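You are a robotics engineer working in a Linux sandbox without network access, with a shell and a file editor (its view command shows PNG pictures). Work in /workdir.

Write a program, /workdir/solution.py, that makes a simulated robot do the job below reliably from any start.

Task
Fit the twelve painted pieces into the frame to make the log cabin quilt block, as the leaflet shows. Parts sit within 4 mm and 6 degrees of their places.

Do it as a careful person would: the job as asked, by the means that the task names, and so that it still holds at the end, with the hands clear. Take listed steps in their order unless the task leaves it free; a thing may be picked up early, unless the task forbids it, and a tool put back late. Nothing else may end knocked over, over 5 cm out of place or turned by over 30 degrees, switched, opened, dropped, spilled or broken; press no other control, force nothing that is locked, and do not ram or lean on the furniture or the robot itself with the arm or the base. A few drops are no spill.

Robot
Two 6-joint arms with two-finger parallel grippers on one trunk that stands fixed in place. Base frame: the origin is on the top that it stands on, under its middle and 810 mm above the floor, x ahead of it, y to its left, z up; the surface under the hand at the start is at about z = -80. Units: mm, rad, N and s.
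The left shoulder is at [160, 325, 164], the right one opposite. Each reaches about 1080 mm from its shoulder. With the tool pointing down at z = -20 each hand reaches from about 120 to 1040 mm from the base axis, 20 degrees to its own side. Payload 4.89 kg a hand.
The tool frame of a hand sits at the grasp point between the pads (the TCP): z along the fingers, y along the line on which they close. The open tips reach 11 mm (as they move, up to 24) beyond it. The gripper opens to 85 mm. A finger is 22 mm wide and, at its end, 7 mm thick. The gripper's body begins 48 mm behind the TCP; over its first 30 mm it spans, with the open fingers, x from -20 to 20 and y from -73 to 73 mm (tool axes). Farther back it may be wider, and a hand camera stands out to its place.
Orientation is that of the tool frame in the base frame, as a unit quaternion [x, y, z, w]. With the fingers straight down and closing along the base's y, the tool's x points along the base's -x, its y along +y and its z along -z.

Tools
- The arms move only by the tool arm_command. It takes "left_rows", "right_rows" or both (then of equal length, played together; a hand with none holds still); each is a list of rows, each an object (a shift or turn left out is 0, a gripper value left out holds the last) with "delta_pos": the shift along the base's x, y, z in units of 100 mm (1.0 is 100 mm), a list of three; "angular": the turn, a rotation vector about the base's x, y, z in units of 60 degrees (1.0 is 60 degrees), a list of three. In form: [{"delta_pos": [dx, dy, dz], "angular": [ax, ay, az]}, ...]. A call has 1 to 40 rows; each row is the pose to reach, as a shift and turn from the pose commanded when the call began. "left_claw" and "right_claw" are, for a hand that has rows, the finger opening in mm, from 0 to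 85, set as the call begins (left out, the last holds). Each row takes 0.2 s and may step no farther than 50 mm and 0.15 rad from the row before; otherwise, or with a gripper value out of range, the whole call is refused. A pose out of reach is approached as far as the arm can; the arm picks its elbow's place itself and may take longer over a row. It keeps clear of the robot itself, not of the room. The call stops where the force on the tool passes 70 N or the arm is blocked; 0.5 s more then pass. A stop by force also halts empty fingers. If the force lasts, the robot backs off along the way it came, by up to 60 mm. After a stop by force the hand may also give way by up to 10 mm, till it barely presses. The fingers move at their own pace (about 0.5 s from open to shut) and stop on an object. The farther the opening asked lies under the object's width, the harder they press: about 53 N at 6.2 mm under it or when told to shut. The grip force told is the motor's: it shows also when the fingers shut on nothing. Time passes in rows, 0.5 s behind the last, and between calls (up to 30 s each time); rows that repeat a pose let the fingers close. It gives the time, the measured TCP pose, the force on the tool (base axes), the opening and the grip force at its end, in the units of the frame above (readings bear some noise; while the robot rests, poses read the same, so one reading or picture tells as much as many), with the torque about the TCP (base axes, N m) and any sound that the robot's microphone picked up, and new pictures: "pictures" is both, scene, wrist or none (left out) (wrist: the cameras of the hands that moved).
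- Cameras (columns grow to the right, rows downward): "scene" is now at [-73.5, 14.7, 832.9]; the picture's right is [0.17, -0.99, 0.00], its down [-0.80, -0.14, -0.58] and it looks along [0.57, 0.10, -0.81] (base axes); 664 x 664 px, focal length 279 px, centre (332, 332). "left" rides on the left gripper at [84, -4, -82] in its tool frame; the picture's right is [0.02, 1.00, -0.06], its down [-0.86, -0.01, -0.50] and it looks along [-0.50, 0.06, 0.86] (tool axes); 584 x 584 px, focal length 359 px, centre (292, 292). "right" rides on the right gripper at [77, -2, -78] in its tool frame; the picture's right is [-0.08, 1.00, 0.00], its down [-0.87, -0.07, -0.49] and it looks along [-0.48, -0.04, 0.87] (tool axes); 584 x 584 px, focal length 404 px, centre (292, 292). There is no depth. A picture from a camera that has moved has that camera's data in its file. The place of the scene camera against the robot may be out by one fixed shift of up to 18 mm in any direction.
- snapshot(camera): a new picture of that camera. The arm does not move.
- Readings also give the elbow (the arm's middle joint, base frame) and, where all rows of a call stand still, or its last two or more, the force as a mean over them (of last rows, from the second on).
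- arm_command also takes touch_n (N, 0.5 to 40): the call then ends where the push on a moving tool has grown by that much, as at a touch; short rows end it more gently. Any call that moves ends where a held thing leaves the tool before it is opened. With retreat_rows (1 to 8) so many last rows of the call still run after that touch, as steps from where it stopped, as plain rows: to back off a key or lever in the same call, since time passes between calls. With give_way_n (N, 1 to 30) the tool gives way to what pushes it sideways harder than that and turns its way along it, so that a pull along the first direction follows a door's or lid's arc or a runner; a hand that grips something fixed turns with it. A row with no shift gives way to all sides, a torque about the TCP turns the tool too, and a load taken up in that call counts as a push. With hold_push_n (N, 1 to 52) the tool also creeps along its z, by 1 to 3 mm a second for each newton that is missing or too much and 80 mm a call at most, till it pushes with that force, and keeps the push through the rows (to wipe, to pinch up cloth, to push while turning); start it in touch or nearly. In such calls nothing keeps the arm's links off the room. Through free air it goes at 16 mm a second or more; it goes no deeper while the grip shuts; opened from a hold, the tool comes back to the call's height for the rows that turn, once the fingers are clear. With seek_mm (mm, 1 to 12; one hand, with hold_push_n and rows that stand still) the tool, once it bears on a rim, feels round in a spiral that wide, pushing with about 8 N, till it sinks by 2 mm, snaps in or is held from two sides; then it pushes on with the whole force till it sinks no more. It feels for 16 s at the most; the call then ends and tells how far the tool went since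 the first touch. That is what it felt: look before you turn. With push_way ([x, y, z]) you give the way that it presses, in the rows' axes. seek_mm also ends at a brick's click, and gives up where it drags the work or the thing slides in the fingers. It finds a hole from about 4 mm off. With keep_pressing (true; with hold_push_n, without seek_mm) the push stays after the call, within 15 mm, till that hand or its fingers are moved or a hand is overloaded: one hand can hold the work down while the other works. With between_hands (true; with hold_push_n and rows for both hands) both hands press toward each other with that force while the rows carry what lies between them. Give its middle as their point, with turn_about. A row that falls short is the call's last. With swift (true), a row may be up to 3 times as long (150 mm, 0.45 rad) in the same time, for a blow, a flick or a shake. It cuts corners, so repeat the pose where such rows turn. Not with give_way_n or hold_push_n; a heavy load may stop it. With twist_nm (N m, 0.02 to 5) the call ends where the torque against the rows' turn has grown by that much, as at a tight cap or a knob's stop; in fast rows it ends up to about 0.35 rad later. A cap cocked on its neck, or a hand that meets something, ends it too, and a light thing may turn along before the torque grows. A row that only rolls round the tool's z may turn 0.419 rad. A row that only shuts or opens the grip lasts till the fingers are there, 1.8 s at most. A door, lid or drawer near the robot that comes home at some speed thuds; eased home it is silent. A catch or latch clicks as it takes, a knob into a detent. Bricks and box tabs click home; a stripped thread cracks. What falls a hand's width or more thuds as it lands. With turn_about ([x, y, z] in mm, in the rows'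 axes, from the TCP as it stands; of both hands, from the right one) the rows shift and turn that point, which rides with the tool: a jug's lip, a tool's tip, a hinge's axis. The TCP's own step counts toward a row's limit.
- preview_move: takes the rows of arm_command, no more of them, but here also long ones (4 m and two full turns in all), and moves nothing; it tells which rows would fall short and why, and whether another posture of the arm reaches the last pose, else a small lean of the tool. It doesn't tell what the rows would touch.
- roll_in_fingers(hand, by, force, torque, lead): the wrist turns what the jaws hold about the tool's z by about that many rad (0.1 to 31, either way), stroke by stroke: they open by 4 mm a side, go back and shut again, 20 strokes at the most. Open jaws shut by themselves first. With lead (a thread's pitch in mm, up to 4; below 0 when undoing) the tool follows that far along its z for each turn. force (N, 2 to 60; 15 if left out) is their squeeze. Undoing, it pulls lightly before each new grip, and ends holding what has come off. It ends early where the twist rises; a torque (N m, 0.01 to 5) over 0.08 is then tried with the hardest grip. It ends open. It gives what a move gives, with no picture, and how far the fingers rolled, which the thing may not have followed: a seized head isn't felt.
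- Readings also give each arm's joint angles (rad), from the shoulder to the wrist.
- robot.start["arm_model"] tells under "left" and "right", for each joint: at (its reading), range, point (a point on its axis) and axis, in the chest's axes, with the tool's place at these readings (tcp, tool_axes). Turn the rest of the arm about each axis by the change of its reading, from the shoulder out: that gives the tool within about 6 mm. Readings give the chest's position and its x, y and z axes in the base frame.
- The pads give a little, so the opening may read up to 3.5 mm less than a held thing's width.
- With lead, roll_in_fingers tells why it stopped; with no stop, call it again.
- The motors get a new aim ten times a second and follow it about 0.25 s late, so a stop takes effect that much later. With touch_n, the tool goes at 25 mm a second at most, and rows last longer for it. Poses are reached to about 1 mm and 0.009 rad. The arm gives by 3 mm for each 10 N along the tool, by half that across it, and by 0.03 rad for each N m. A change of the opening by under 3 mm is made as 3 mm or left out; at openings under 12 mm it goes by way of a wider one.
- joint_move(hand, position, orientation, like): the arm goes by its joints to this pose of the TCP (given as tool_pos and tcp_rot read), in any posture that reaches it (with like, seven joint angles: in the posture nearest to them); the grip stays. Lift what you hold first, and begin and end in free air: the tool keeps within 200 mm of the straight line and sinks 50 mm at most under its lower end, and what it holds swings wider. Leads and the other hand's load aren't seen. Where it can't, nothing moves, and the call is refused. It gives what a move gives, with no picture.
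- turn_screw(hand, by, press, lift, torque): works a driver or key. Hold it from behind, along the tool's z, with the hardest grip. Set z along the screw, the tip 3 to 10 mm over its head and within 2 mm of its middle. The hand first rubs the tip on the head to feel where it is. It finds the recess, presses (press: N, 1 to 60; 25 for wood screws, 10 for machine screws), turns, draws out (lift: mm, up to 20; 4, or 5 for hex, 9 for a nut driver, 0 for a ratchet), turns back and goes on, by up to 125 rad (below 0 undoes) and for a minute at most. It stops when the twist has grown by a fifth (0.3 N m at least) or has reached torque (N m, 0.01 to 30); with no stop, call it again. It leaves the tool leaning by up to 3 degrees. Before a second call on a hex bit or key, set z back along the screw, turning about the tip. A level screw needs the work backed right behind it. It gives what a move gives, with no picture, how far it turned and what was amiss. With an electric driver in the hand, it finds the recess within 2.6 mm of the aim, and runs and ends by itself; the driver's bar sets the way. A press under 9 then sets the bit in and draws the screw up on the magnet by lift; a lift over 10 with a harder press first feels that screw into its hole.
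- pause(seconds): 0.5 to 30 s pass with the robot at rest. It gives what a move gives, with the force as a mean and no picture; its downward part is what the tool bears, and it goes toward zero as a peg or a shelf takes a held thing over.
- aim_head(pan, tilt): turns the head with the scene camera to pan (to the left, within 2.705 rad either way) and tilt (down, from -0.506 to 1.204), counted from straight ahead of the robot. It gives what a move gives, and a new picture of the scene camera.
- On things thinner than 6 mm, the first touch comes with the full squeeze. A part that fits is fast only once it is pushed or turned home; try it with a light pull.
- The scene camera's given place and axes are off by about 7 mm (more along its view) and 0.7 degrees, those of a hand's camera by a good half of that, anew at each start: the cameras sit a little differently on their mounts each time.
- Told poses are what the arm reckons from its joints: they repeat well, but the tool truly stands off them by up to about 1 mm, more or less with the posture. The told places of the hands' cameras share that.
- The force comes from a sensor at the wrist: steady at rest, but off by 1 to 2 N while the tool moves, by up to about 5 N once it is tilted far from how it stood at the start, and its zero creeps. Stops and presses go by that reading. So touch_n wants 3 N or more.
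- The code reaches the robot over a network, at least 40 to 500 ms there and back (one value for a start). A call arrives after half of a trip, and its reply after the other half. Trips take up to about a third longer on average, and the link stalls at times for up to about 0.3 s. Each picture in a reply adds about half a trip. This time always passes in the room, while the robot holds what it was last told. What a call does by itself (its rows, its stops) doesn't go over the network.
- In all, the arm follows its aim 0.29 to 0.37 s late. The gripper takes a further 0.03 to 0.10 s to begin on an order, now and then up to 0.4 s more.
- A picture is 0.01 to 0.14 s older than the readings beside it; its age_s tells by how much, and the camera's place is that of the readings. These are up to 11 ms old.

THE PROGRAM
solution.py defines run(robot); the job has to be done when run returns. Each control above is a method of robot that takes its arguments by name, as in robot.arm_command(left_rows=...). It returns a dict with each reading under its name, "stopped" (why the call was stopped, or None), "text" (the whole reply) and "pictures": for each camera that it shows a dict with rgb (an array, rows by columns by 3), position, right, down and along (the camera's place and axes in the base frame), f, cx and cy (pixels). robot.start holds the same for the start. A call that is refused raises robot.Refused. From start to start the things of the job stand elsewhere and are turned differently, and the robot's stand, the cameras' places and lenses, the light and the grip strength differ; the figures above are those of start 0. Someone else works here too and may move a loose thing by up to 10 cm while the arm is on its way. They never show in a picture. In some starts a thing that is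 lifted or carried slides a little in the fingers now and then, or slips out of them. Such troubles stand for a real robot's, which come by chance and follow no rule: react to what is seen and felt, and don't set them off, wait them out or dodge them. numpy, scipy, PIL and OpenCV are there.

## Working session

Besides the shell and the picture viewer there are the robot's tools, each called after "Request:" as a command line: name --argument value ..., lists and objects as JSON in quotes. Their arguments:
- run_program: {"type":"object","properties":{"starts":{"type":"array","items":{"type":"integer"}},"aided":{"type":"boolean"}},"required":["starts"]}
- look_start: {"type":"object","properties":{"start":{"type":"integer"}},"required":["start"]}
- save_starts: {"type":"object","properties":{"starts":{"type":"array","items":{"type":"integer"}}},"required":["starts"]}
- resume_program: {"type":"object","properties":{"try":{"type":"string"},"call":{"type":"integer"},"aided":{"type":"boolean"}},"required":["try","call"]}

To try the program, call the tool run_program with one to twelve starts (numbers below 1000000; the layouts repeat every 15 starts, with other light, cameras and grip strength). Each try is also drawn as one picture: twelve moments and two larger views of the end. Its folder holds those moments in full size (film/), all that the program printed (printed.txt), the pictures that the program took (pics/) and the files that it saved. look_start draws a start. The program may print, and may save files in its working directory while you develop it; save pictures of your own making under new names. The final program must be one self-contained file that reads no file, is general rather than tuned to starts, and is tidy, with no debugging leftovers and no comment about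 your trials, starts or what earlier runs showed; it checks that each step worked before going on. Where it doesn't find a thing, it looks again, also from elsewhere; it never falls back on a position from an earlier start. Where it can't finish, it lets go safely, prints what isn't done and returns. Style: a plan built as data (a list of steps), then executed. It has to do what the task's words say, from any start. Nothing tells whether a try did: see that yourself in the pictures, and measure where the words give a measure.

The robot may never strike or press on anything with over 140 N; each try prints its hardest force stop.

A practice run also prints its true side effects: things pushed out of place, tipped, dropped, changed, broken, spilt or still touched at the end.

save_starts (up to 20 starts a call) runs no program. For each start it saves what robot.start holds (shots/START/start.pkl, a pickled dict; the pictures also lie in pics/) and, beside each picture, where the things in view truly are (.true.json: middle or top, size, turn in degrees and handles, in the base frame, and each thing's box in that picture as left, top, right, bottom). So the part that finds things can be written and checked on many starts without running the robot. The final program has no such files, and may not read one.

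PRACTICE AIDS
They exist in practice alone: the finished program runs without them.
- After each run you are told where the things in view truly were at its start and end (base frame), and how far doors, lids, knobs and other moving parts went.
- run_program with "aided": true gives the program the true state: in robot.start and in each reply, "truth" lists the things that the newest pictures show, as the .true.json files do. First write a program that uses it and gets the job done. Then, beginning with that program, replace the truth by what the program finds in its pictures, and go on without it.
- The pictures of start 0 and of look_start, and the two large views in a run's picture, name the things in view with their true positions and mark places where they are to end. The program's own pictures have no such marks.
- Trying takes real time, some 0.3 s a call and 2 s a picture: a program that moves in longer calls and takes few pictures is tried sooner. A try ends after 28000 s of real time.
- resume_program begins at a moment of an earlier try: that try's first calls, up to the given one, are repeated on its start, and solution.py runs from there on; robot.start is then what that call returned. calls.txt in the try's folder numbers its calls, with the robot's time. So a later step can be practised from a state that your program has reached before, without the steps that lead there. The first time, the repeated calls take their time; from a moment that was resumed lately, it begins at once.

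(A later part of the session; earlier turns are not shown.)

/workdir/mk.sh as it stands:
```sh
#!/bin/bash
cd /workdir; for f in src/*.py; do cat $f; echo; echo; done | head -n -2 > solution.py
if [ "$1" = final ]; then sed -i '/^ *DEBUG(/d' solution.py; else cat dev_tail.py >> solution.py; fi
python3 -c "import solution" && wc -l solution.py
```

```bash
cd /workdir && cat src/c_view.py src/d_frame.py
```

```text
# ---------------------------------------------------------------- pictures and edges

TINT = np.float32([[-0.35, 0, 0.35], [-0.5, 1, -0.5]]).T                    # from log colour to blueness and greenness
VIVID = np.float32([[0.58, 0.58, 0.58], [-1.6, 0, 1.6], [-1.2, 2.4, -1.2]]).T     # stresses hue, which has less grain


def sample(image, pixels):
    """An image's values at pixel positions of any shape."""
    flat = pixels.reshape(-1, 2).astype(np.float32)
    rows = np.pad(flat, ((0, 1024 - len(flat) % 1024), (0, 0))).reshape(-1, 1024, 2)
    values = cv2.remap(image, rows, None, cv2.INTER_LINEAR, borderMode=cv2.BORDER_REPLICATE)
    return values.reshape(-1, *image.shape[2:])[:len(flat)].reshape(pixels.shape[:-1] + image.shape[2:])


class View:
    """A picture, with the place that it was taken from."""

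    def __init__(self, shot, mount=np.zeros(8), tool=None, opening=0.0):
        self.mount, self.tool, self.opening = mount, tool, opening
        self.mask = self.masked_for = None
        self.given = Pose(np.array(shot["position"]), np.stack([shot["right"], shot["down"], shot["along"]], 1))
        self.focal, self.centre = shot["f"], np.array([shot["cx"], shot["cy"]]) - 0.5
        rgb = cv2.GaussianBlur(shot["rgb"].astype(np.float32), (0, 0), 0.7)
        self.rgb = rgb * np.float32(100 / np.percentile(rgb, 75))
        self.log = np.log(self.rgb + 8)
        self.tint = np.log(cv2.GaussianBlur(self.rgb, (0, 0), 1.2) + 4) @ TINT
        self.vivid = self.rgb @ VIVID
        self.grain = np.median(np.linalg.norm(np.diff(cv2.blur(self.vivid, (1, 5)), axis=1), axis=-1))

    def camera(self, mount=None):
        mount = self.mount if mount is None else mount
        camera = self.given.carries(Pose(mount[:3], turn(mount[3:6])))
        if self.tool is None:
            return camera
        return Pose(self.tool.at, turn([*mount[6:], 0])).carries(camera.shifted(-self.tool.at))

    def project(self, points, mount=None):
        local = self.camera(mount).local(points)
        return local[..., :2] / np.maximum(local[..., 2:], 1.0) * self.focal + self.centre

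    def on_level(self, pixels, z):
        """The points at height z that show at these pixels."""
        camera, flat = self.camera(), (pixels - self.centre) / self.focal
        rays = np.concatenate([flat, np.ones_like(flat[..., :1])], -1) @ camera.axes.T
        return camera.at + rays * (z - camera.at[2]) / np.minimum(rays[..., 2:], -1e-3)

    def past_gripper(self):
        """A mask of the pixels that the gripper doesn't hide."""
        mask = np.ones(self.rgb.shape[:2], np.float32)
        if self.tool is not None:
            for cuts in gripper_outline(self.opening):
                for corners in np.concatenate([cuts[:-1], cuts[1:]], axis=1):
                    pixels = self.project(self.tool.world(corners))
                    cv2.fillConvexPoly(mask, cv2.convexHull(pixels.round().astype(np.int32)), 0.0)
        return cv2.erode(mask, np.ones((7, 7)), borderValue=0)

    def shows(self, points, others=()):
        """Which of the points are in the picture, and hidden by neither the gripper nor these boxes."""
        if self.masked_for != tuple(self.mount):
            self.mask, self.masked_for = self.past_gripper(), tuple(self.mount)
        shown, eye = sample(self.mask, self.project(points)) > 0.99, self.camera().at
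        for other in others:
            shown &= ~replace(other, half=other.half - 0.8).hides(eye, points)
        return shown

    def looks_down_on(self, point):
        return unit(self.camera().at - point)[2] > 0.57

    def colour(self, points):
        """The logarithms of red, green and blue at these points."""
        return sample(self.log, self.project(points))

    def across(self, points, tangents):
        """The pixels of points on edges that have their face on the left, and their outward normals."""
        pixels = self.project(points)
        return pixels, unit(self.project(points + tangents) - pixels)[..., ::-1] * [-1, 1]

    def contrast(self, points, tangents, width=1.2):
        """The step in colour across edges at these points."""
        pixels, normals = self.across(points, tangents)
        return sample(self.log, pixels + width * normals) - sample(self.log, pixels - width * normals)

    def find_edges(self, points, tangents, reach, others):
        """The strongest edge within so many pixels of each point: its pixel, its normal and whether there is one.

        Where another box abuts, the far side of a dark seam is that box's edge and doesn't count.
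        """
        pixels, normals = self.across(points, tangents)
        offsets = np.arange(-reach - 1, reach + 1.01, 0.5)
        grid = pixels[:, None] + offsets[:, None] * normals[:, None]
        along = (normals[:, ::-1] * [1, -1])[:, None]
        profile = np.mean([sample(self.vivid, grid + s * along) for s in (-2, -1, 0, 1, 2)], 0)
        slope = np.linalg.norm(profile[:, 2:] - profile[:, :-2], axis=-1)
        peaks = (slope[:, 1:-1] >= slope[:, :-2]) & (slope[:, 1:-1] > slope[:, 2:])
        strength = slope[:, 1:-1] * (peaks & (slope[:, 1:-1] > 2.5 * self.grain))
        darkens = profile[:, 3:-1, 0] < profile[:, 1:-3, 0]
        seam = ndimage.maximum_filter1d(strength * darkens, 7, mode="constant", origin=3)
        abuts = np.any([other.distance(points[:, None]) < 5 for other in others], axis=0)
        own = darkens | (seam < 0.15 * strength) | ~abuts
        merit = strength * own * np.exp(-0.7 * (offsets[2:-2] / reach) ** 2)
        rows, best = np.arange(len(points)), merit.argmax(1) + 1
        before, peak, after = (slope[rows, best + i] for i in (-1, 0, 1))
        offset = offsets[best + 1] + 0.25 * (before - after) / np.minimum(before - 2 * peak + after, -1e-6)
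        return pixels + offset[:, None] * normals, normals, merit.max(1) > 0


def solve(misses, guess, centre, spread, scale):
    """Robust least squares of misses in pixels, with a Gaussian prior on the unknowns."""
    x = np.array(guess, float)
    for _ in range(3):
        miss = misses(x)
        slopes = np.stack([(misses(x + step) - miss) / 1e-3 for step in np.diag(spread * 1e-3)], 1)
        weighted = slopes.T / (1 + (miss / scale) ** 2) ** 2 / (1 + scale) ** 2
        x -= spread * np.linalg.solve(weighted @ slopes + np.eye(len(x)), weighted @ miss + (x - centre) / spread)
    return x


def fit_edges(views, edges, pixels_of, guess, spread, reaches, others=(), centre=None):
    """Draws a model onto the edges in the pictures.

    edges(x, view) gives the model's visible edge points: as keys, as points and their tangents.
    pixels_of(x, view, keys) tells where they show. Returns the unknowns and the share of points on an edge.
    """
    x, spread = np.array(guess, float), np.array(spread, float)
    centre = x.copy() if centre is None else centre
    for reach in reaches:
        found, count = [], 0
        for view in views:
            keys, points, tangents = edges(x, view)
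            if len(keys):
                pixels, normals, good = view.find_edges(points, tangents, reach, others)
                found.append((view, keys[good], pixels[good], normals[good]))
                count += len(keys)
        if not found:
            return x, 0.0

        def misses(trial):
            return np.concatenate([((pixels_of(trial, v, k) - p) * n).sum(1) for v, k, p, n in found])

        x = solve(misses, x, centre, spread, reach / 2)
    return x, (np.abs(misses(x)) < 1.0).sum() / count


def level_grid(centre, reach, step, z):
    offsets = np.arange(-reach, reach + step / 2, step)
    x, y = np.meshgrid(centre[0] + offsets, centre[1] + offsets, indexing="ij")
    return np.stack([x, y, np.full_like(x, z)], -1)


def ring(image, radius, count=16):
    """For each pixel, the image's values on a circle around it."""
    return np.stack([ndimage.shift(image, np.round(radius * heading(a)[:2]), order=0, mode="nearest")
                     for a in np.arange(count) * 2 * np.pi / count])


def peaks_of(score, grid, least, apart, count):
    score, found = score.copy(), []
    while len(found) < count and score.max() > least:
        found.append(grid[np.unravel_index(score.argmax(), score.shape)])
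        score[np.linalg.norm(grid - found[-1], axis=-1) < apart] = least
    return found
# ---------------------------------------------------------------- the frame

YELLOW, WARM = np.array([0.5, 0.5, -1.0]), np.array([1.0, -0.5, -0.5])
MOUNT_SPREAD = np.array([4, 4, 6, 0.007, 0.007, 0.007, 0.003, 0.003])    # how far a camera may sit off its given place


def piece_half(units, scale=1.0, on_side=False):
    half = np.array([UNIT * units - PLAY, UNIT - PLAY, THICK]) * scale / 2
    return half[[0, 2, 1]] if on_side else half


@dataclass(frozen=True)
class Frame(Pose):
    """The middle of the frame's floor, with y toward the hanger."""
    scale: float

    def point(self, nominal):
        return self.world(np.asarray(nominal, float) * self.scale)

    def level(self, nominal):
        return self.at[2] + nominal * self.scale

    def box(self, middle, half):
        return Box(self.point(middle), self.axes, np.array(half) * self.scale)

    def spans(self, points):
        """Whether any of the points lies over the frame."""
        return np.abs(self.local(points)[..., :2]).max(-1).min() < RIM_OUT * self.scale

    @property
    def centre_square(self):
        return self.box([0, 0, THICK / 2], piece_half(1))

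    def slot(self, piece):
        """The piece in its place, with y pointing away from the centre."""
        box = self.box([*np.multiply(piece.slot, UNIT), THICK / 2], piece_half(piece.units))
        return box.turned(UP * (bearing(piece.side) - np.pi / 2))

    def solids(self):
        """The centre square, the four sides of the rim, the jig and the hanger."""
        def slab(x, y, half_x, half_y, top):
            return self.box([x, y, (top + TABLE_TOP) / 2], [half_x, half_y, (top - TABLE_TOP) / 2])

        middle, half = (RIM_OUT + RIM_IN) / 2, (RIM_OUT - RIM_IN) / 2
        rim = [slab(x * middle, y * middle, half if x else RIM_OUT, half if y else RIM_OUT, RIM_TOP)
               for x, y in SIDES]
        return [self.centre_square, *rim, slab(0, 0, JIG_OUT, JIG_OUT, 0), slab(0, JIG_OUT, 14, 13, -4)]


def frame_edges():
    """Points and tangents on the top edges of the rim and of the centre square."""
    points, tangents = [], []
    for half, z, count in ((RIM_OUT, RIM_TOP, 24), (RIM_IN, RIM_TOP, 24),
                           ((UNIT - PLAY) / 2 - BEVEL, THICK - BEVEL, 8)):
        for angle in np.arange(4) * np.pi / 2:
            along = heading(angle + np.pi / 2)
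            points += [half * (heading(angle) + t * along) + z * UP for t in np.linspace(-0.8, 0.8, count)]
            tangents += [-along if half == RIM_IN else along] * count
    return np.array(points), np.array(tangents)


def likely_frames(view):
    """Places in a scene picture that look like a wooden square with a yellow dot, the best first."""
    step = 8.0
    grid = level_grid([700, 0], 1000, step, ROUGH_TOP - 15)
    colour = view.colour(grid)
    warm, bright = colour @ WARM, colour @ [0.5, 0.5, -0.7]
    inside = np.concatenate([ring(warm, 40 / step), ring(warm, 80 / step)])
    square = np.percentile(inside, 20, axis=0) - np.percentile(ring(warm, 175 / step), 70, axis=0)
    dot = bright - np.percentile(ring(bright, 45 / step), 85, axis=0)
    ahead = view.shows(grid) & (grid[..., 0] > 250) & (grid[..., 0] < 1150)
    return peaks_of(np.minimum(square, dot) * ahead, grid, 0.08, 200, 3)


def find_centre_square(view, near, reach):
    """Where a hand camera shows a yellow square with a blue drop, the best first."""
    grid = level_grid(near, reach, 1.0, near[2])
    yellow = ndimage.gaussian_filter(view.colour(grid) @ YELLOW, 1.0)
    around = np.percentile(ring(yellow, 8.5), 25, axis=0)
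    score = np.minimum(around - yellow, 2 * (around - np.median(ring(yellow, 30), axis=0)))
    return peaks_of(score * view.shows(grid), grid, 0.25, 30, 5)


def find_frame(view, near):
    """The frame as one picture shows it, up to quarter turns; None if it isn't there."""
    points, tangents = frame_edges()
    best, merit = None, 0.55
    for top in find_centre_square(view, near, 300):
        for yaw, scale in product(np.radians(np.arange(0, 90, 1.0)), np.arange(0.84, 1.17, 0.015)):
            frame = Frame(top - THICK * scale * UP, turn(yaw * UP), scale)
            steps = np.linalg.norm(view.contrast(frame.point(points), tangents @ frame.axes.T, 2.5), axis=-1)
            score = np.minimum(steps / 0.4, 1).mean()
            if score > merit:
                best, merit = frame, score
    return best


def frame_from(x):
    return Frame(x[:3], turn(x[3] * UP), x[4])


def fit_frame(frame, views, mount, top=None):
    """Fits the frame and the camera's mount to the pictures. top: the centre square's height, once felt."""
    points, tangents = frame_edges()
    points = points - THICK * UP

    def edges(x, view):
        trial = frame_from(x)
        shown = view.shows(trial.point(points))
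        return points[shown], trial.point(points[shown]), tangents[shown] @ trial.axes.T

    def pixels_of(x, view, keys):
        return view.project(frame_from(x).point(keys), x[5:])

    x = np.r_[frame.centre_square.top, bearing(frame.axes[:, 0]), frame.scale, mount]
    centre = np.r_[x[:2], ROUGH_TOP if top is None else top, x[3], 1.0, np.zeros(8)]
    spread = np.r_[50, 50, 10 if top is None else 0.02, 0.3, 0.1, MOUNT_SPREAD]
    for reach in (7, 5, 4, 3, 2, 2):
        x, share = fit_edges(views, edges, pixels_of, x, spread, [reach], centre=centre)
        mount[:] = x[5:]
    return frame_from(x).shifted(-THICK * x[4] * UP), share


def calibrate(frame, views, tops, mount):
    """Aligns the camera on the centre square, seen with the hand turned several ways, and finds the frame's size."""
    pixels = [view.project(top) for view, top in zip(views, tops)]

    def misses(x):
        return 3 * np.concatenate([view.project(x[:3], x[3:]) - p for view, p in zip(views, pixels)])

    guess = np.r_[frame.at[:2], ROUGH_TOP, np.zeros(8)]
    x = solve(misses, guess, guess, np.r_[50, 50, 8, MOUNT_SPREAD] * 50, 50)
    fits = []
    for scale in np.arange(0.88, 1.13, 0.04):
        mount[:] = x[3:]
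        fits.append((*fit_frame(Frame(x[:3] - THICK * scale * UP, frame.axes, scale), views, mount), mount.copy()))
    frame, _, mount[:] = max(fits, key=lambda fit: fit[1])
    return frame


def follow_frame(frame, views, others):
    """The frame as it shows from close by, past the boxes that hide parts of it."""
    points, tangents = frame_edges()

    def moved(x):
        return frame.shifted(x[:3]).turned(x[3] * UP)

    def edges(x, view):
        trial = moved(x)
        shown = view.shows(trial.point(points), others)
        return points[shown], trial.point(points[shown]), tangents[shown] @ trial.axes.T

    x, share = fit_edges(views, edges, lambda x, view, keys: view.project(moved(x).point(keys)),
                         np.zeros(4), [1.5, 1.5, 0.03, 0.01], [6, 4, 3, 2], others)
    DEBUG('  frame share', len(views), float(share))
    if share < 0.35:
        raise Trouble("the frame isn't where it was")
    return moved(x)


def face_hanger(frame, views):
    """The frame with its y axis toward the hanger, a brass tab with a hole."""
    tab = np.array([[x, y, -5] for x in (-10, 10) for y in (116, 120, 124)], float)
    hole, beside = tab * [0.1, 0, 1] + [0, 116, 0], tab * [2, 1, 1]
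    turned = [frame.turned(UP * quarter * np.pi / 2) for quarter in range(4)]
    scores = []
    for trial in turned:
        signs = [0.0]
        for view in views:
            if view.shows(trial.point(beside)).all():
                brass, dark, table = (view.colour(trial.point(points)) for points in (tab, hole, beside))
                signs.append(min(np.median((brass - table) @ YELLOW), np.median((brass - dark)[:, 0])))
        scores.append(np.median(signs))
    second, best = np.argsort(scores)[-2:]
    if scores[best] < max(0.12, 2 * scores[second]):
        raise Trouble("the hanger doesn't show")
    return turned[best]
```

```bash
cd /workdir && cat src/e_things.py
```

```text
# ---------------------------------------------------------------- the table, the leaflet and the pieces

LEAFLET_SLOPE, LEAFLET_ASPECT = np.pi / 3, 0.72
LOOSE = [5, 5, 4, 0.08, 0.08, 0.1]          # how far a fit may shift and turn a box that lies anyhow,
FLAT = [3, 3, 0.1, 0.002, 0.002, 0.05]      # and one that can only have slid


def table_tint(frame, views):
    """The table's blueness and greenness, taken from around the frame."""
    square = np.array([heading(angle) for angle in np.arange(0, 2 * np.pi, 0.03)])
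    square /= np.abs(square).max(1, keepdims=True)
    points = frame.point(np.vstack([square * (JIG_OUT + gap) for gap in (10, 30, 50)]) + TABLE_TOP * UP)
    return np.median(np.vstack([view.colour(points)[view.shows(points)] for view in views]) @ TINT, axis=0)


def bareness(views, tint, points):
    """For each point, the count of pictures that show bare table there, less those that show something else."""
    total = 0.0
    for view in views:
        off = np.linalg.norm(sample(view.tint, view.project(points)) - tint, axis=-1)
        total = total + view.shows(points) * np.clip((0.045 - off) / 0.015, -1, 1)
    return total


class Table:
    """The table as the first pictures show it, and what borders on it. pieces: the boxes that lay on it then."""

    def __init__(self, frame, views, tint, pieces):
        self.views, self.tint, self.pieces = views, tint, pieces
        grid = level_grid(frame.at, 560, 8, frame.level(TABLE_TOP))
        labels, _ = ndimage.label(ndimage.binary_opening(bareness(views, tint, grid) > 0, iterations=2))
        around = labels[(np.abs(frame.local(grid)).max(-1) < 200) & (labels > 0)]
        bare = grid[np.isin(labels, around)]
        self.edges = ConvexHull(bare[:, :2]).equations

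        def beyond(side, top):
            """All that lies past the table's edge on one side of the frame, up to a height."""
            way = frame.axes[:, :2] @ side
            edge = frame.at * [1, 1, 0] + way * ((bare - frame.at) @ way).max() + top * UP
            return Box(edge + FAR * (way - UP), frame.axes, np.full(3, FAR))

        self.slab = frame.box([0, 0, TABLE_TOP - FAR], np.full(3, FAR))
        self.wall = beyond(NORTH, FAR)
        self.stand = beyond(max(SIDES, key=lambda side: frame.local(np.zeros(3))[:2] @ side), 0.0)    # the robot's

    def from_edge(self, point):
        return -(point[..., :2] @ self.edges[:, :2].T + self.edges[:, 2]).max(-1)

    def inward(self, point):
        """The direction away from the nearest edge."""
        return -self.edges[(self.edges @ [*point[:2], 1]).argmax()] * [1, 1, 0]

    def is_free(self, points):
        """Whether nothing but pieces was seen at these points."""
        free = bareness(self.views, self.tint, points) > 0
        for box in self.pieces:
            free |= box.distance(points) < 20
        return free.mean() > 0.97 and self.from_edge(points).min() > 15


def find_leaflet(frame, views):
    """The leaning leaflet north of the frame, as a box that takes in its stand."""
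    def card(distance, yaw):
        axes = frame.axes @ turn(yaw * UP) @ turn([LEAFLET_SLOPE, 0, 0])
        return Pose(frame.world([0, distance, TABLE_TOP + 5]), axes)

    def paper(cards, xs, ys):
        """From -1 to 1, how plainly each card is paler at these heights than the table in front of it."""
        spots = np.array([[[[x, y, 0], [x, -min(y, 12), 0]] for y in ys] for x in xs])
        points, total = np.array([card.world(spots) for card in cards]), 0.0
        for view in views:
            paleness = sample(0.1 * view.log.mean(-1) - view.tint[..., 1], view.project(points))
            step = paleness[..., 0] - paleness[..., 1]
            total = total + view.shows(points).all(-1) * np.clip((step - 0.03) / 0.015, -1, 1)
        return np.clip(total, -1, 1).mean(-1)

    cards = [card(*place) for place in product(np.arange(140, 340, 4.0), np.arange(-0.4, 0.4, 0.02))]
    best = cards[paper(cards, np.arange(-150, 151, 20.0), [2, 5, 9, 14]).mean(1).argmax()]
    xs = np.arange(-400, 400, 2.0)
    total = np.cumsum(paper([best], xs, [4, 7, 10, 13, 16, 20])[0])
    length = xs[None] - xs[:, None]
    cover = (total[None] - total[:, None]) * (length > 360) * (length < 480)
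    left, right = xs[list(np.unravel_index(cover.argmax(), cover.shape))] + [0, 2]
    DEBUG('leaflet', cover.max())
    if cover.max() < 80:
        raise Trouble("the leaflet doesn't show")
    half = np.array([1, LEAFLET_ASPECT, 0.5]) * (right - left) / 2
    return Box(best.world([(left + right) / 2, half[1], -half[2]]), best.axes, half)


def box_edges(box, view, others=()):
    """The points in view on a box's upper and lower edges, in its own axes, with their tangents and edge numbers."""
    eye = view.camera().at
    points, tangents, numbers = [], [], []
    for number, (axis, sign, level) in enumerate(product((0, 1), (-1, 1), (1, -1))):
        if level > 0 or sign * box.local(eye)[axis] > box.half[axis]:
            count = int(np.sqrt(box.half[1 - axis]) * (2.2 if level > 0 else 1.1))
            row = np.full((count, 3), float(level))
            row[:, axis], row[:, 1 - axis] = sign, np.linspace(-1, 1, count) * (1 - 3.5 / box.half[1 - axis])
            points.append(row * (box.half - BEVEL))
            tangents += [np.cross(level * UP, sign * np.eye(3)[axis])] * count
            numbers += [number] * count
    points = np.vstack(points)
    shown = view.shows(box.world(points), others)
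    return points[shown], np.array(tangents)[shown], np.array(numbers)[shown]


def fit_box(box, views, spread, reaches, others=()):
    """Fits a box to its edges. spread: how far it may shift along and turn about its own axes."""
    def moved(x):
        return box.carries(Box(x[:3], turn(x[3:]), box.half))

    def edges(x, view):
        trial = moved(x)
        points, tangents, _ = box_edges(trial, view, others)
        return points, trial.world(points), tangents @ trial.axes.T

    x, _ = fit_edges(views, edges, lambda x, view, keys: view.project(moved(x).world(keys)),
                     np.zeros(6), spread, reaches, others)
    return moved(x)


def support(box, view, others=()):
    """For a box's two ends and two flanks, the share of the outline that lies on an edge; NaN where it is hidden."""
    points, tangents, numbers = box_edges(box, view, others)
    if not len(points):
        return np.full(4, np.nan)
    pixels, normals, good = view.find_edges(box.world(points), tangents @ box.axes.T, 2.5, others)
    misses = [np.abs(((pixels - view.project(box.world(points * [1, 1, z]))) * normals).sum(1)) for z in (1, -1)]
    hits = good * np.clip(1.5 - np.minimum(misses[0], misses[1] + 0.6) / 1.2, 0, 1)
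    weights = np.where(numbers % 2, 0.6, 1.0)
    counts = np.bincount(numbers // 2, weights, 4)
    return np.where(counts >= 3, np.bincount(numbers // 2, weights * hits, 4) / np.maximum(counts, 1), np.nan)


def paint_of(tints, rgb):
    """From tints against the table's and from colours: True for blue paint, False for light paint, else None."""
    blueness, greenness = np.median(tints, axis=0)
    if np.percentile(tints[:, 0], 15) > 0.055 and greenness < -0.05:
        return True
    even = np.percentile(np.linalg.norm(tints - [blueness, greenness], axis=1), 85) < 0.08
    stands_out = np.hypot(blueness, greenness) > 0.033 or np.median(rgb) > 125
    if even and stands_out and -0.2 < blueness < 0.06 and -0.22 < greenness < 0.07:
        return False
    return None


def paint_on(box, view, tint):
    points = box.world(np.array(list(product(np.linspace(-0.75, 0.75, 12), (-0.5, 0, 0.5), [1]))) * box.half)
    pixels = view.project(points[view.shows(points)])
    return paint_of(sample(view.tint, pixels) - tint, sample(view.rgb, pixels)) if len(pixels) > 3 else None


def patches(view, tint):
    """The outlines of the evenly coloured patches in a picture that may be paint."""
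    def slope(image):
        return np.sqrt(sum(cv2.Sobel(image, -1, dx, 1 - dx) ** 2 for dx in (0, 1)).sum(-1))

    shading, hue = slope(cv2.GaussianBlur(view.log @ VIVID, (0, 0), 1.0)), slope(view.tint)
    masks = [shading < level * np.median(shading) for level in (3.5, 2, 6)] + [hue < 2.5 * np.median(hue)]
    masks.append(cv2.erode(view.tint[..., 0], np.ones((5, 5))) > tint[0] + 0.06)
    for mask in masks:
        _, labels, stats, _ = cv2.connectedComponentsWithStats(np.uint8(mask * view.past_gripper()), connectivity=4)
        for label in np.flatnonzero((stats[1:, 4] > 60) & (stats[1:, 4] < 60000)) + 1:
            left, top, width, height = stats[label, :4]
            window = np.s_[top - 2:top + height + 2, left - 2:left + width + 2]
            patch = labels[window] == label
            if paint_of(view.tint[window][patch] - tint, view.rgb[window][patch]) is not None:
                patch = cv2.dilate(np.uint8(patch), cv2.getStructuringElement(cv2.MORPH_ELLIPSE, (5, 5)))
                outlines, _ = cv2.findContours(patch, cv2.RETR_EXTERNAL, cv2.CHAIN_APPROX_SIMPLE)
                yield outlines[0][:, 0] + [left - 2, top - 2]


def guess_boxes(view, outline, frame):
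    """Boxes that a patch may be the top of, with or without the faces toward the camera."""
    eye = view.camera().at
    for foot, on_side in product((TABLE_TOP, -6, 1, 8, THICK), (False, True)):
        height = 2 * piece_half(1, frame.scale, on_side)[2]
        flat = np.float32(view.on_level(outline, frame.level(foot) + height)[:, :2])
        middle, size, angle = cv2.minAreaRect(flat)
        top = np.array([*middle, frame.level(foot) + height])
        if cv2.contourArea(flat) < 0.72 * np.prod(size) or not view.looks_down_on(top):
            return
        for quarter, units in product((0, 1), range(1, 8)):
            axes, half = turn(UP * np.radians(angle + 90 * quarter)), piece_half(units, frame.scale, on_side)
            ray = (top - eye) @ axes
            spare, slack = np.roll(size, quarter) - 2 * half[:2], 3 + 0.03 * half[:2]
            if (spare > -slack).all() and (spare < height * np.abs(ray[:2] / ray[2]) + slack).all():
                yield units, Box(top + axes @ [*(np.sign(ray[:2]) * np.maximum(spare, 0) / 2), -half[2]], axes, half)


def match(piece, box, views, tint, others=()):
    """How well each picture shows this piece in this place, from 0 to 1; NaN where it shows too little of the place.

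    One side of the box may be hidden, if another picture shows that side.
    """
    shares = np.reshape([support(box, view, others) for view in views], (-1, 4))
    hidden = np.isnan(shares)
    shares = np.where(hidden & (hidden.sum(1, keepdims=True) == 1), np.fmin.reduce(shares, initial=np.nan), shares)
    return (0.7 * shares.mean(1) + 0.3 * shares.min(1)) * [paint_on(box, view, tint) == piece.blue for view in views]


def candidates(view, frame, tint, known):
    """The pieces that one picture seems to show besides the known boxes, as (match, piece, box)."""
    kinds = {(piece.units, piece.blue): piece for piece in PIECES}
    found, known = [], list(known)
    for outline in patches(view, tint):
        behind = view.on_level(outline.mean(0), frame.level(TABLE_TOP))
        if np.abs(frame.local(behind)).max() > 520:
            continue
        for units, box in guess_boxes(view, outline, frame):
            if any(other.hides(view.camera().at, box.at) for other in known):
                continue
            on_table = box.at[2] - box.half[2] < frame.level(TABLE_TOP + 1)
            box = fit_box(box, [view], [4, 4, 2, 0.01, 0.01, 0.1] if on_table else LOOSE, [4, 2.5, 1.5])
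            piece = kinds.get((units, paint_on(box, view, tint)))
            merit = match(piece, box, [view], tint)[0] if piece else 0.0
            if merit > 0.65:
                found.append((merit, piece, box))
            if merit > 0.95 and on_table:
                known.append(replace(box, half=box.half + 30 * UP))
    return found


def leaning_boxes(piece, view, outline, frame):
    """Boxes at any tilt for a piece, if a patch is one of its long faces."""
    hull = cv2.convexHull(np.float32(outline))
    if len(hull) < 4:
        return
    corners = (cv2.approxPolyN(hull, 4).reshape(4, 2) - view.centre) / view.focal
    for seen, on_side in product((corners, np.roll(corners, 1, axis=0)), (False, True)):
        half = piece_half(piece.units, frame.scale, on_side)
        face = np.array([[-1, -1, 0], [-1, 1, 0], [1, 1, 0], [1, -1, 0]]) * half
        _, *answers = cv2.solvePnPGeneric(face, seen, np.eye(3), None, flags=cv2.SOLVEPNP_IPPE)
        for vector, at, error in zip(*answers):
            if error * view.focal < 1.5:
                top = view.camera().carries(Box(at.ravel(), turn(vector), half))
                box = top.shifted(-half[2] * top.axes[:, 2])
                if TABLE_TOP - 6 < frame.local(box.corners())[:, 2].min() < 1.5 * THICK and box.tilt < 1.0:
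                    yield upright(box)


def propped_boxes(piece, view, outline, frame):
    """Boxes for a piece that lies partly on the block, if a side of a patch is its lower end."""
    half = piece_half(piece.units, frame.scale)
    corners = cv2.approxPolyDP(np.float32(outline), 2.5, True)[:, 0]
    for foot, rise in product((TABLE_TOP, 0, RIM_TOP, THICK), (0, 7, 14, 21, 28)):
        pitch = np.arcsin(min(rise / half[0] / 2, 0.7))
        points = view.on_level(corners, frame.level(foot + THICK * np.cos(pitch)))
        for a, b in zip(points, np.roll(points, 1, axis=0)):
            if abs(np.linalg.norm(b - a) - 2 * half[1]) < 2.5 and foot + rise < 30 and frame.spans(a) == (foot >= 0):
                axes = turn(UP * (bearing(b - a) - np.pi / 2)) @ turn([0, -pitch, 0])
                box = Box((a + b) / 2 + axes @ (half * [1, 0, -1]), axes, half)
                if frame.spans(box.corners()):
                    yield box


def upright(box):
    """The same box with its z axis through the face that is turned up most."""
    if box.axes[2, 2] >= abs(box.axes[2, 1]):
        return box
    return replace(box, half=box.half[[0, 2, 1]]).turned([-np.sign(box.axes[2, 1]) * np.pi / 2, 0, 0])


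def overlap(box, other):
    spine = box.world(np.linspace(-1, 1, 15)[:, None] * [box.half[0] - 6, 0, 0])
    return other.distance(spine).min() < 3


def weigh(guesses, views, frame, tint, others):
    """Fits guessed (piece, box) to all the pictures. Gives (merit, piece, box, count of pictures that agree)."""
    tried, weighed = [], []
    for piece, box in guesses:
        alike = [b for p, b in tried if p == piece and b.half[2] == box.half[2]]
        if any(np.abs(b.distance(box.corners())).max() < 2 for b in alike):
            continue
        facing = [view for view in views if view.looks_down_on(box.top) and view.shows(box.corners()).any()]
        showing = [view for view in facing if paint_on(box, view, tint) == piece.blue]
        fitted = fit_box(box, showing, LOOSE, [6, 4, 2.5, 1.5], others)
        tried += [(piece, box), (piece, fitted)]
        matches = match(piece, fitted, facing, tint, others)
        aloft = abs(fitted.corners()[:, 2].min() - frame.level(TABLE_TOP)) > 5
        resting = at_rest(fitted, frame)
        merit = np.nansum(np.maximum(matches - 0.6, -0.25)) - 0.05 * aloft - 0.1 * (resting is fitted)
        weighed.append((merit, piece, resting, (matches > 0.65).sum()))
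    return weighed


def find_pieces(views, frame, tint, leaflet, expected, seated, wanted=None):
    """The loose pieces in these pictures, as {piece: (box, count of pictures that agree)}.

    expected: where pieces were last seen. seated: those that are in their slots. wanted: a piece to look harder for.
    """
    others = [leaflet, *seated.values(), *frame.solids()[:5]]
    guesses = [guess for view in views for guess in candidates(view, frame, tint, [leaflet, *seated.values()])]
    guesses = [(piece, box) for _, piece, box in sorted(guesses, key=lambda guess: -guess[0]) if piece not in seated]
    weighed = weigh([*expected.items(), *guesses], views, frame, tint, others)
    if wanted and not any(piece == wanted and merit > 0.55 for merit, piece, *_ in weighed):
        guesses = [(wanted, box) for view in views for outline in patches(view, tint)
                   for guess in (leaning_boxes, propped_boxes) for box in guess(wanted, view, outline, frame)
                   if paint_on(box, view, tint) == wanted.blue]
        weighed += weigh(guesses, views, frame, tint, others)
    found = {}
    for merit, piece, box, agreeing in sorted(weighed, key=lambda entry: -entry[0]):
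        taken = [*others[1:], *(other for other, _ in found.values())]
        if merit > 0.1 and piece not in found and not any(overlap(box, other) for other in taken):
            found[piece] = box, agreeing
    return found


def still_there(piece, box, view, tint, others):
    """Whether a picture from close by shows a piece in this place. One of its ends may be lost in the hand's shade."""
    shares = support(box, view, others)
    shares[:2] = np.fmax(*shares[:2])
    return np.nansum(shares - 0.5) > 0.5 and paint_on(box, view, tint) != (not piece.blue)


def follow_piece(piece, box, views, tint, others):
    """Where pictures show a piece that lay in the block, or None. The seam at one of its ends may not show."""
    box = fit_box(box, views, FLAT, [5, 3, 2, 1.5], others)
    shares = np.nan_to_num(np.fmax.reduce([support(box, view, others) for view in views]), nan=0.61)
    repainted = any(paint_on(box, view, tint) == (not piece.blue) for view in views)
    return box if shares[:2].max() > 0.6 and shares[2:].mean() > 0.6 and not repainted else None


def at_rest(box, frame):
    """The box laid exactly flat, if it is seen lying about flat on the table, in the frame or on the block."""
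    inside = np.abs(frame.local(box.at)[:2]).max() < RIM_IN * frame.scale
    level = box.half[0] * abs(box.axes[2, 0]) < 1.5 and box.tilt < 0.13
    for foot in (0, THICK) if inside else (TABLE_TOP,):
        flat = box.flat_on(frame.level(foot))
        if level and abs(box.at[2] - flat.at[2]) < (1.8 if inside else 3):
            return flat
    return box


def misfit(box, slot):
    """How far a box is shifted along a slot's axes, and the angle by which it is turned or tilted against it."""
    seen = slot.sees(box)
    period = np.pi if box.half[0] > 1.5 * box.half[1] else np.pi / 2
    return seen.at, np.hypot(wrap(bearing(seen.axes[:, 0]), period), seen.tilt)


def is_seated(box, slot):
    (along, out, up), angle = misfit(box, slot)
    level = not box.on_side and abs(up) < 1 and box.tilt < 0.01
    return level and abs(along) < 2.5 and -2.8 < out < 2.2 and np.hypot(along, out) < 3.1 and angle < 0.05


def is_near(box, slot):
    """Whether a piece lies so that pushes can bring it home. One that leans sideways on the rim would jam."""
    shift, angle = misfit(box, slot)
    low = slot.local(box.corners())[:, 2].max() < slot.half[2] + 11 and abs(box.axes[2, 1]) < 0.16
    return not box.on_side and low and (np.abs(shift) < [10, 11, 6]).all() and angle < 0.35


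def held_piece(box, view):
    """Where the hand camera shows a piece that is gripped across and may have slid between the pads."""
    def merit(fit):
        return np.nan_to_num(support(fit, view)[:2], nan=0.7).sum() - 0.2 * min(np.linalg.norm(fit.at - box.at), 3)

    quarter = UP * np.pi / 2 * (abs(box.axes[:, 0] @ view.tool.axes[:, 0]) < 0.5)
    box = box.turned(quarter)
    starts = [box.shifted(box.axes @ [along, 0, down]) for along, down in product((0, -4, 4, -8, 8), (0, -1, -2, -3))]
    best = max((fit_box(start, [view], [1, 1, 0.2, 0.001, 0.001, 0.01], [8, 5, 3, 2]) for start in starts), key=merit)
    DEBUG('held', support(best, view))
    return best.turned(-quarter)
```

```bash
cd /workdir && ./mk.sh final && grep -n -i -E "DEBUG|truth|open\(|pickle" solution.py; awk 'length>120' solution.py | wc -l; python3 -m pyflakes solution.py 2>&1 | head; cp solution.py final_4.py; cp -r src src_v11; md5sum solution.py; cat chk.py; head -c 500 ends.txt
```

```text
1657 solution.py
0
python3.13: No module named pyflakes
d55a69be8876e80acd5d5ce8939f618b  solution.py
import numpy as np, glob, json, cv2, sys
SL=[(1,0),(.5,-1),(-1,-.5),(0,1),(2,0),(.5,-2),(-2,-.5),(0,2),(3,0),(.5,-3),(-3,-.5),(0,3)]
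def scale(l):
    ks=[]
    for f in glob.glob(f'shots/{l}/pics/*.true.json'):
        J=json.load(open(f)); J=J if isinstance(J,list) else next(v for v in J.values() if isinstance(v,list))
        for t in J:
            if t['name']=='painted strip':
                n=round(t['size'][0]/t['size'][1]); ks.append((t['size'][0],24*n-.5))
    a=np.array(ks); return a[:,0].sum()/a[:,1].sum()
for line in open('ends.txt'):
    s,r=line.split(':'); A=np.array([list(map(float,x.split())) for x in r.split(';')]); k=scale(int(s)%15)
    th=np.radians(A[-1,3]); R=np.array([[np.cos(th),-np.sin(th)],[np.sin(th),np.cos(th)]])
    c=A[-1,:2]-R@[0,13*k]; e=np.linalg.norm(A[:12,:2]-c-np.array(SL)@R.T*24*k,axis=1)
    want=np.array([90,0]*6); per=np.array([90]+[180]*11); a=np.abs((A[:12,3]-A[-1,3]-want+per/2)%per-per/2)
    print(s,'layout',int(s)%15,'k %.3f'%k,'max mm %.1f'%e.max(),'max deg',a.max(),'z spread',np.ptp(A[:12,2]))
30000: 720 424 -59 131; 714 447 -59 -139; 746 461 -59 -50; 751 421 -59 -139; 702 410 -59 -49; 699 464 -59 40; 762 475 -59 -50; 765 404 -59 -139; 685 395 -59 -49; 684 481 -59 -139; 779 490 -59 131; 780 388 -59 -139; 745 429 -64 -139
30001: 731 460 -57 -49; 724 485 -57 -139; 758 499 -57 131; 763 457 -57 -139; 712 445 -57 131; 708 503 -57 41; 775 515 -57 -49; 778 440 -57 -139; 694 429 -57 -49; 692 521 -57 -139; 793 530 -57 -49; 794 422 -57 41; 756 466 -61 -139
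30002: 640 -217 -54 2; 652 -191 -54 -1
```

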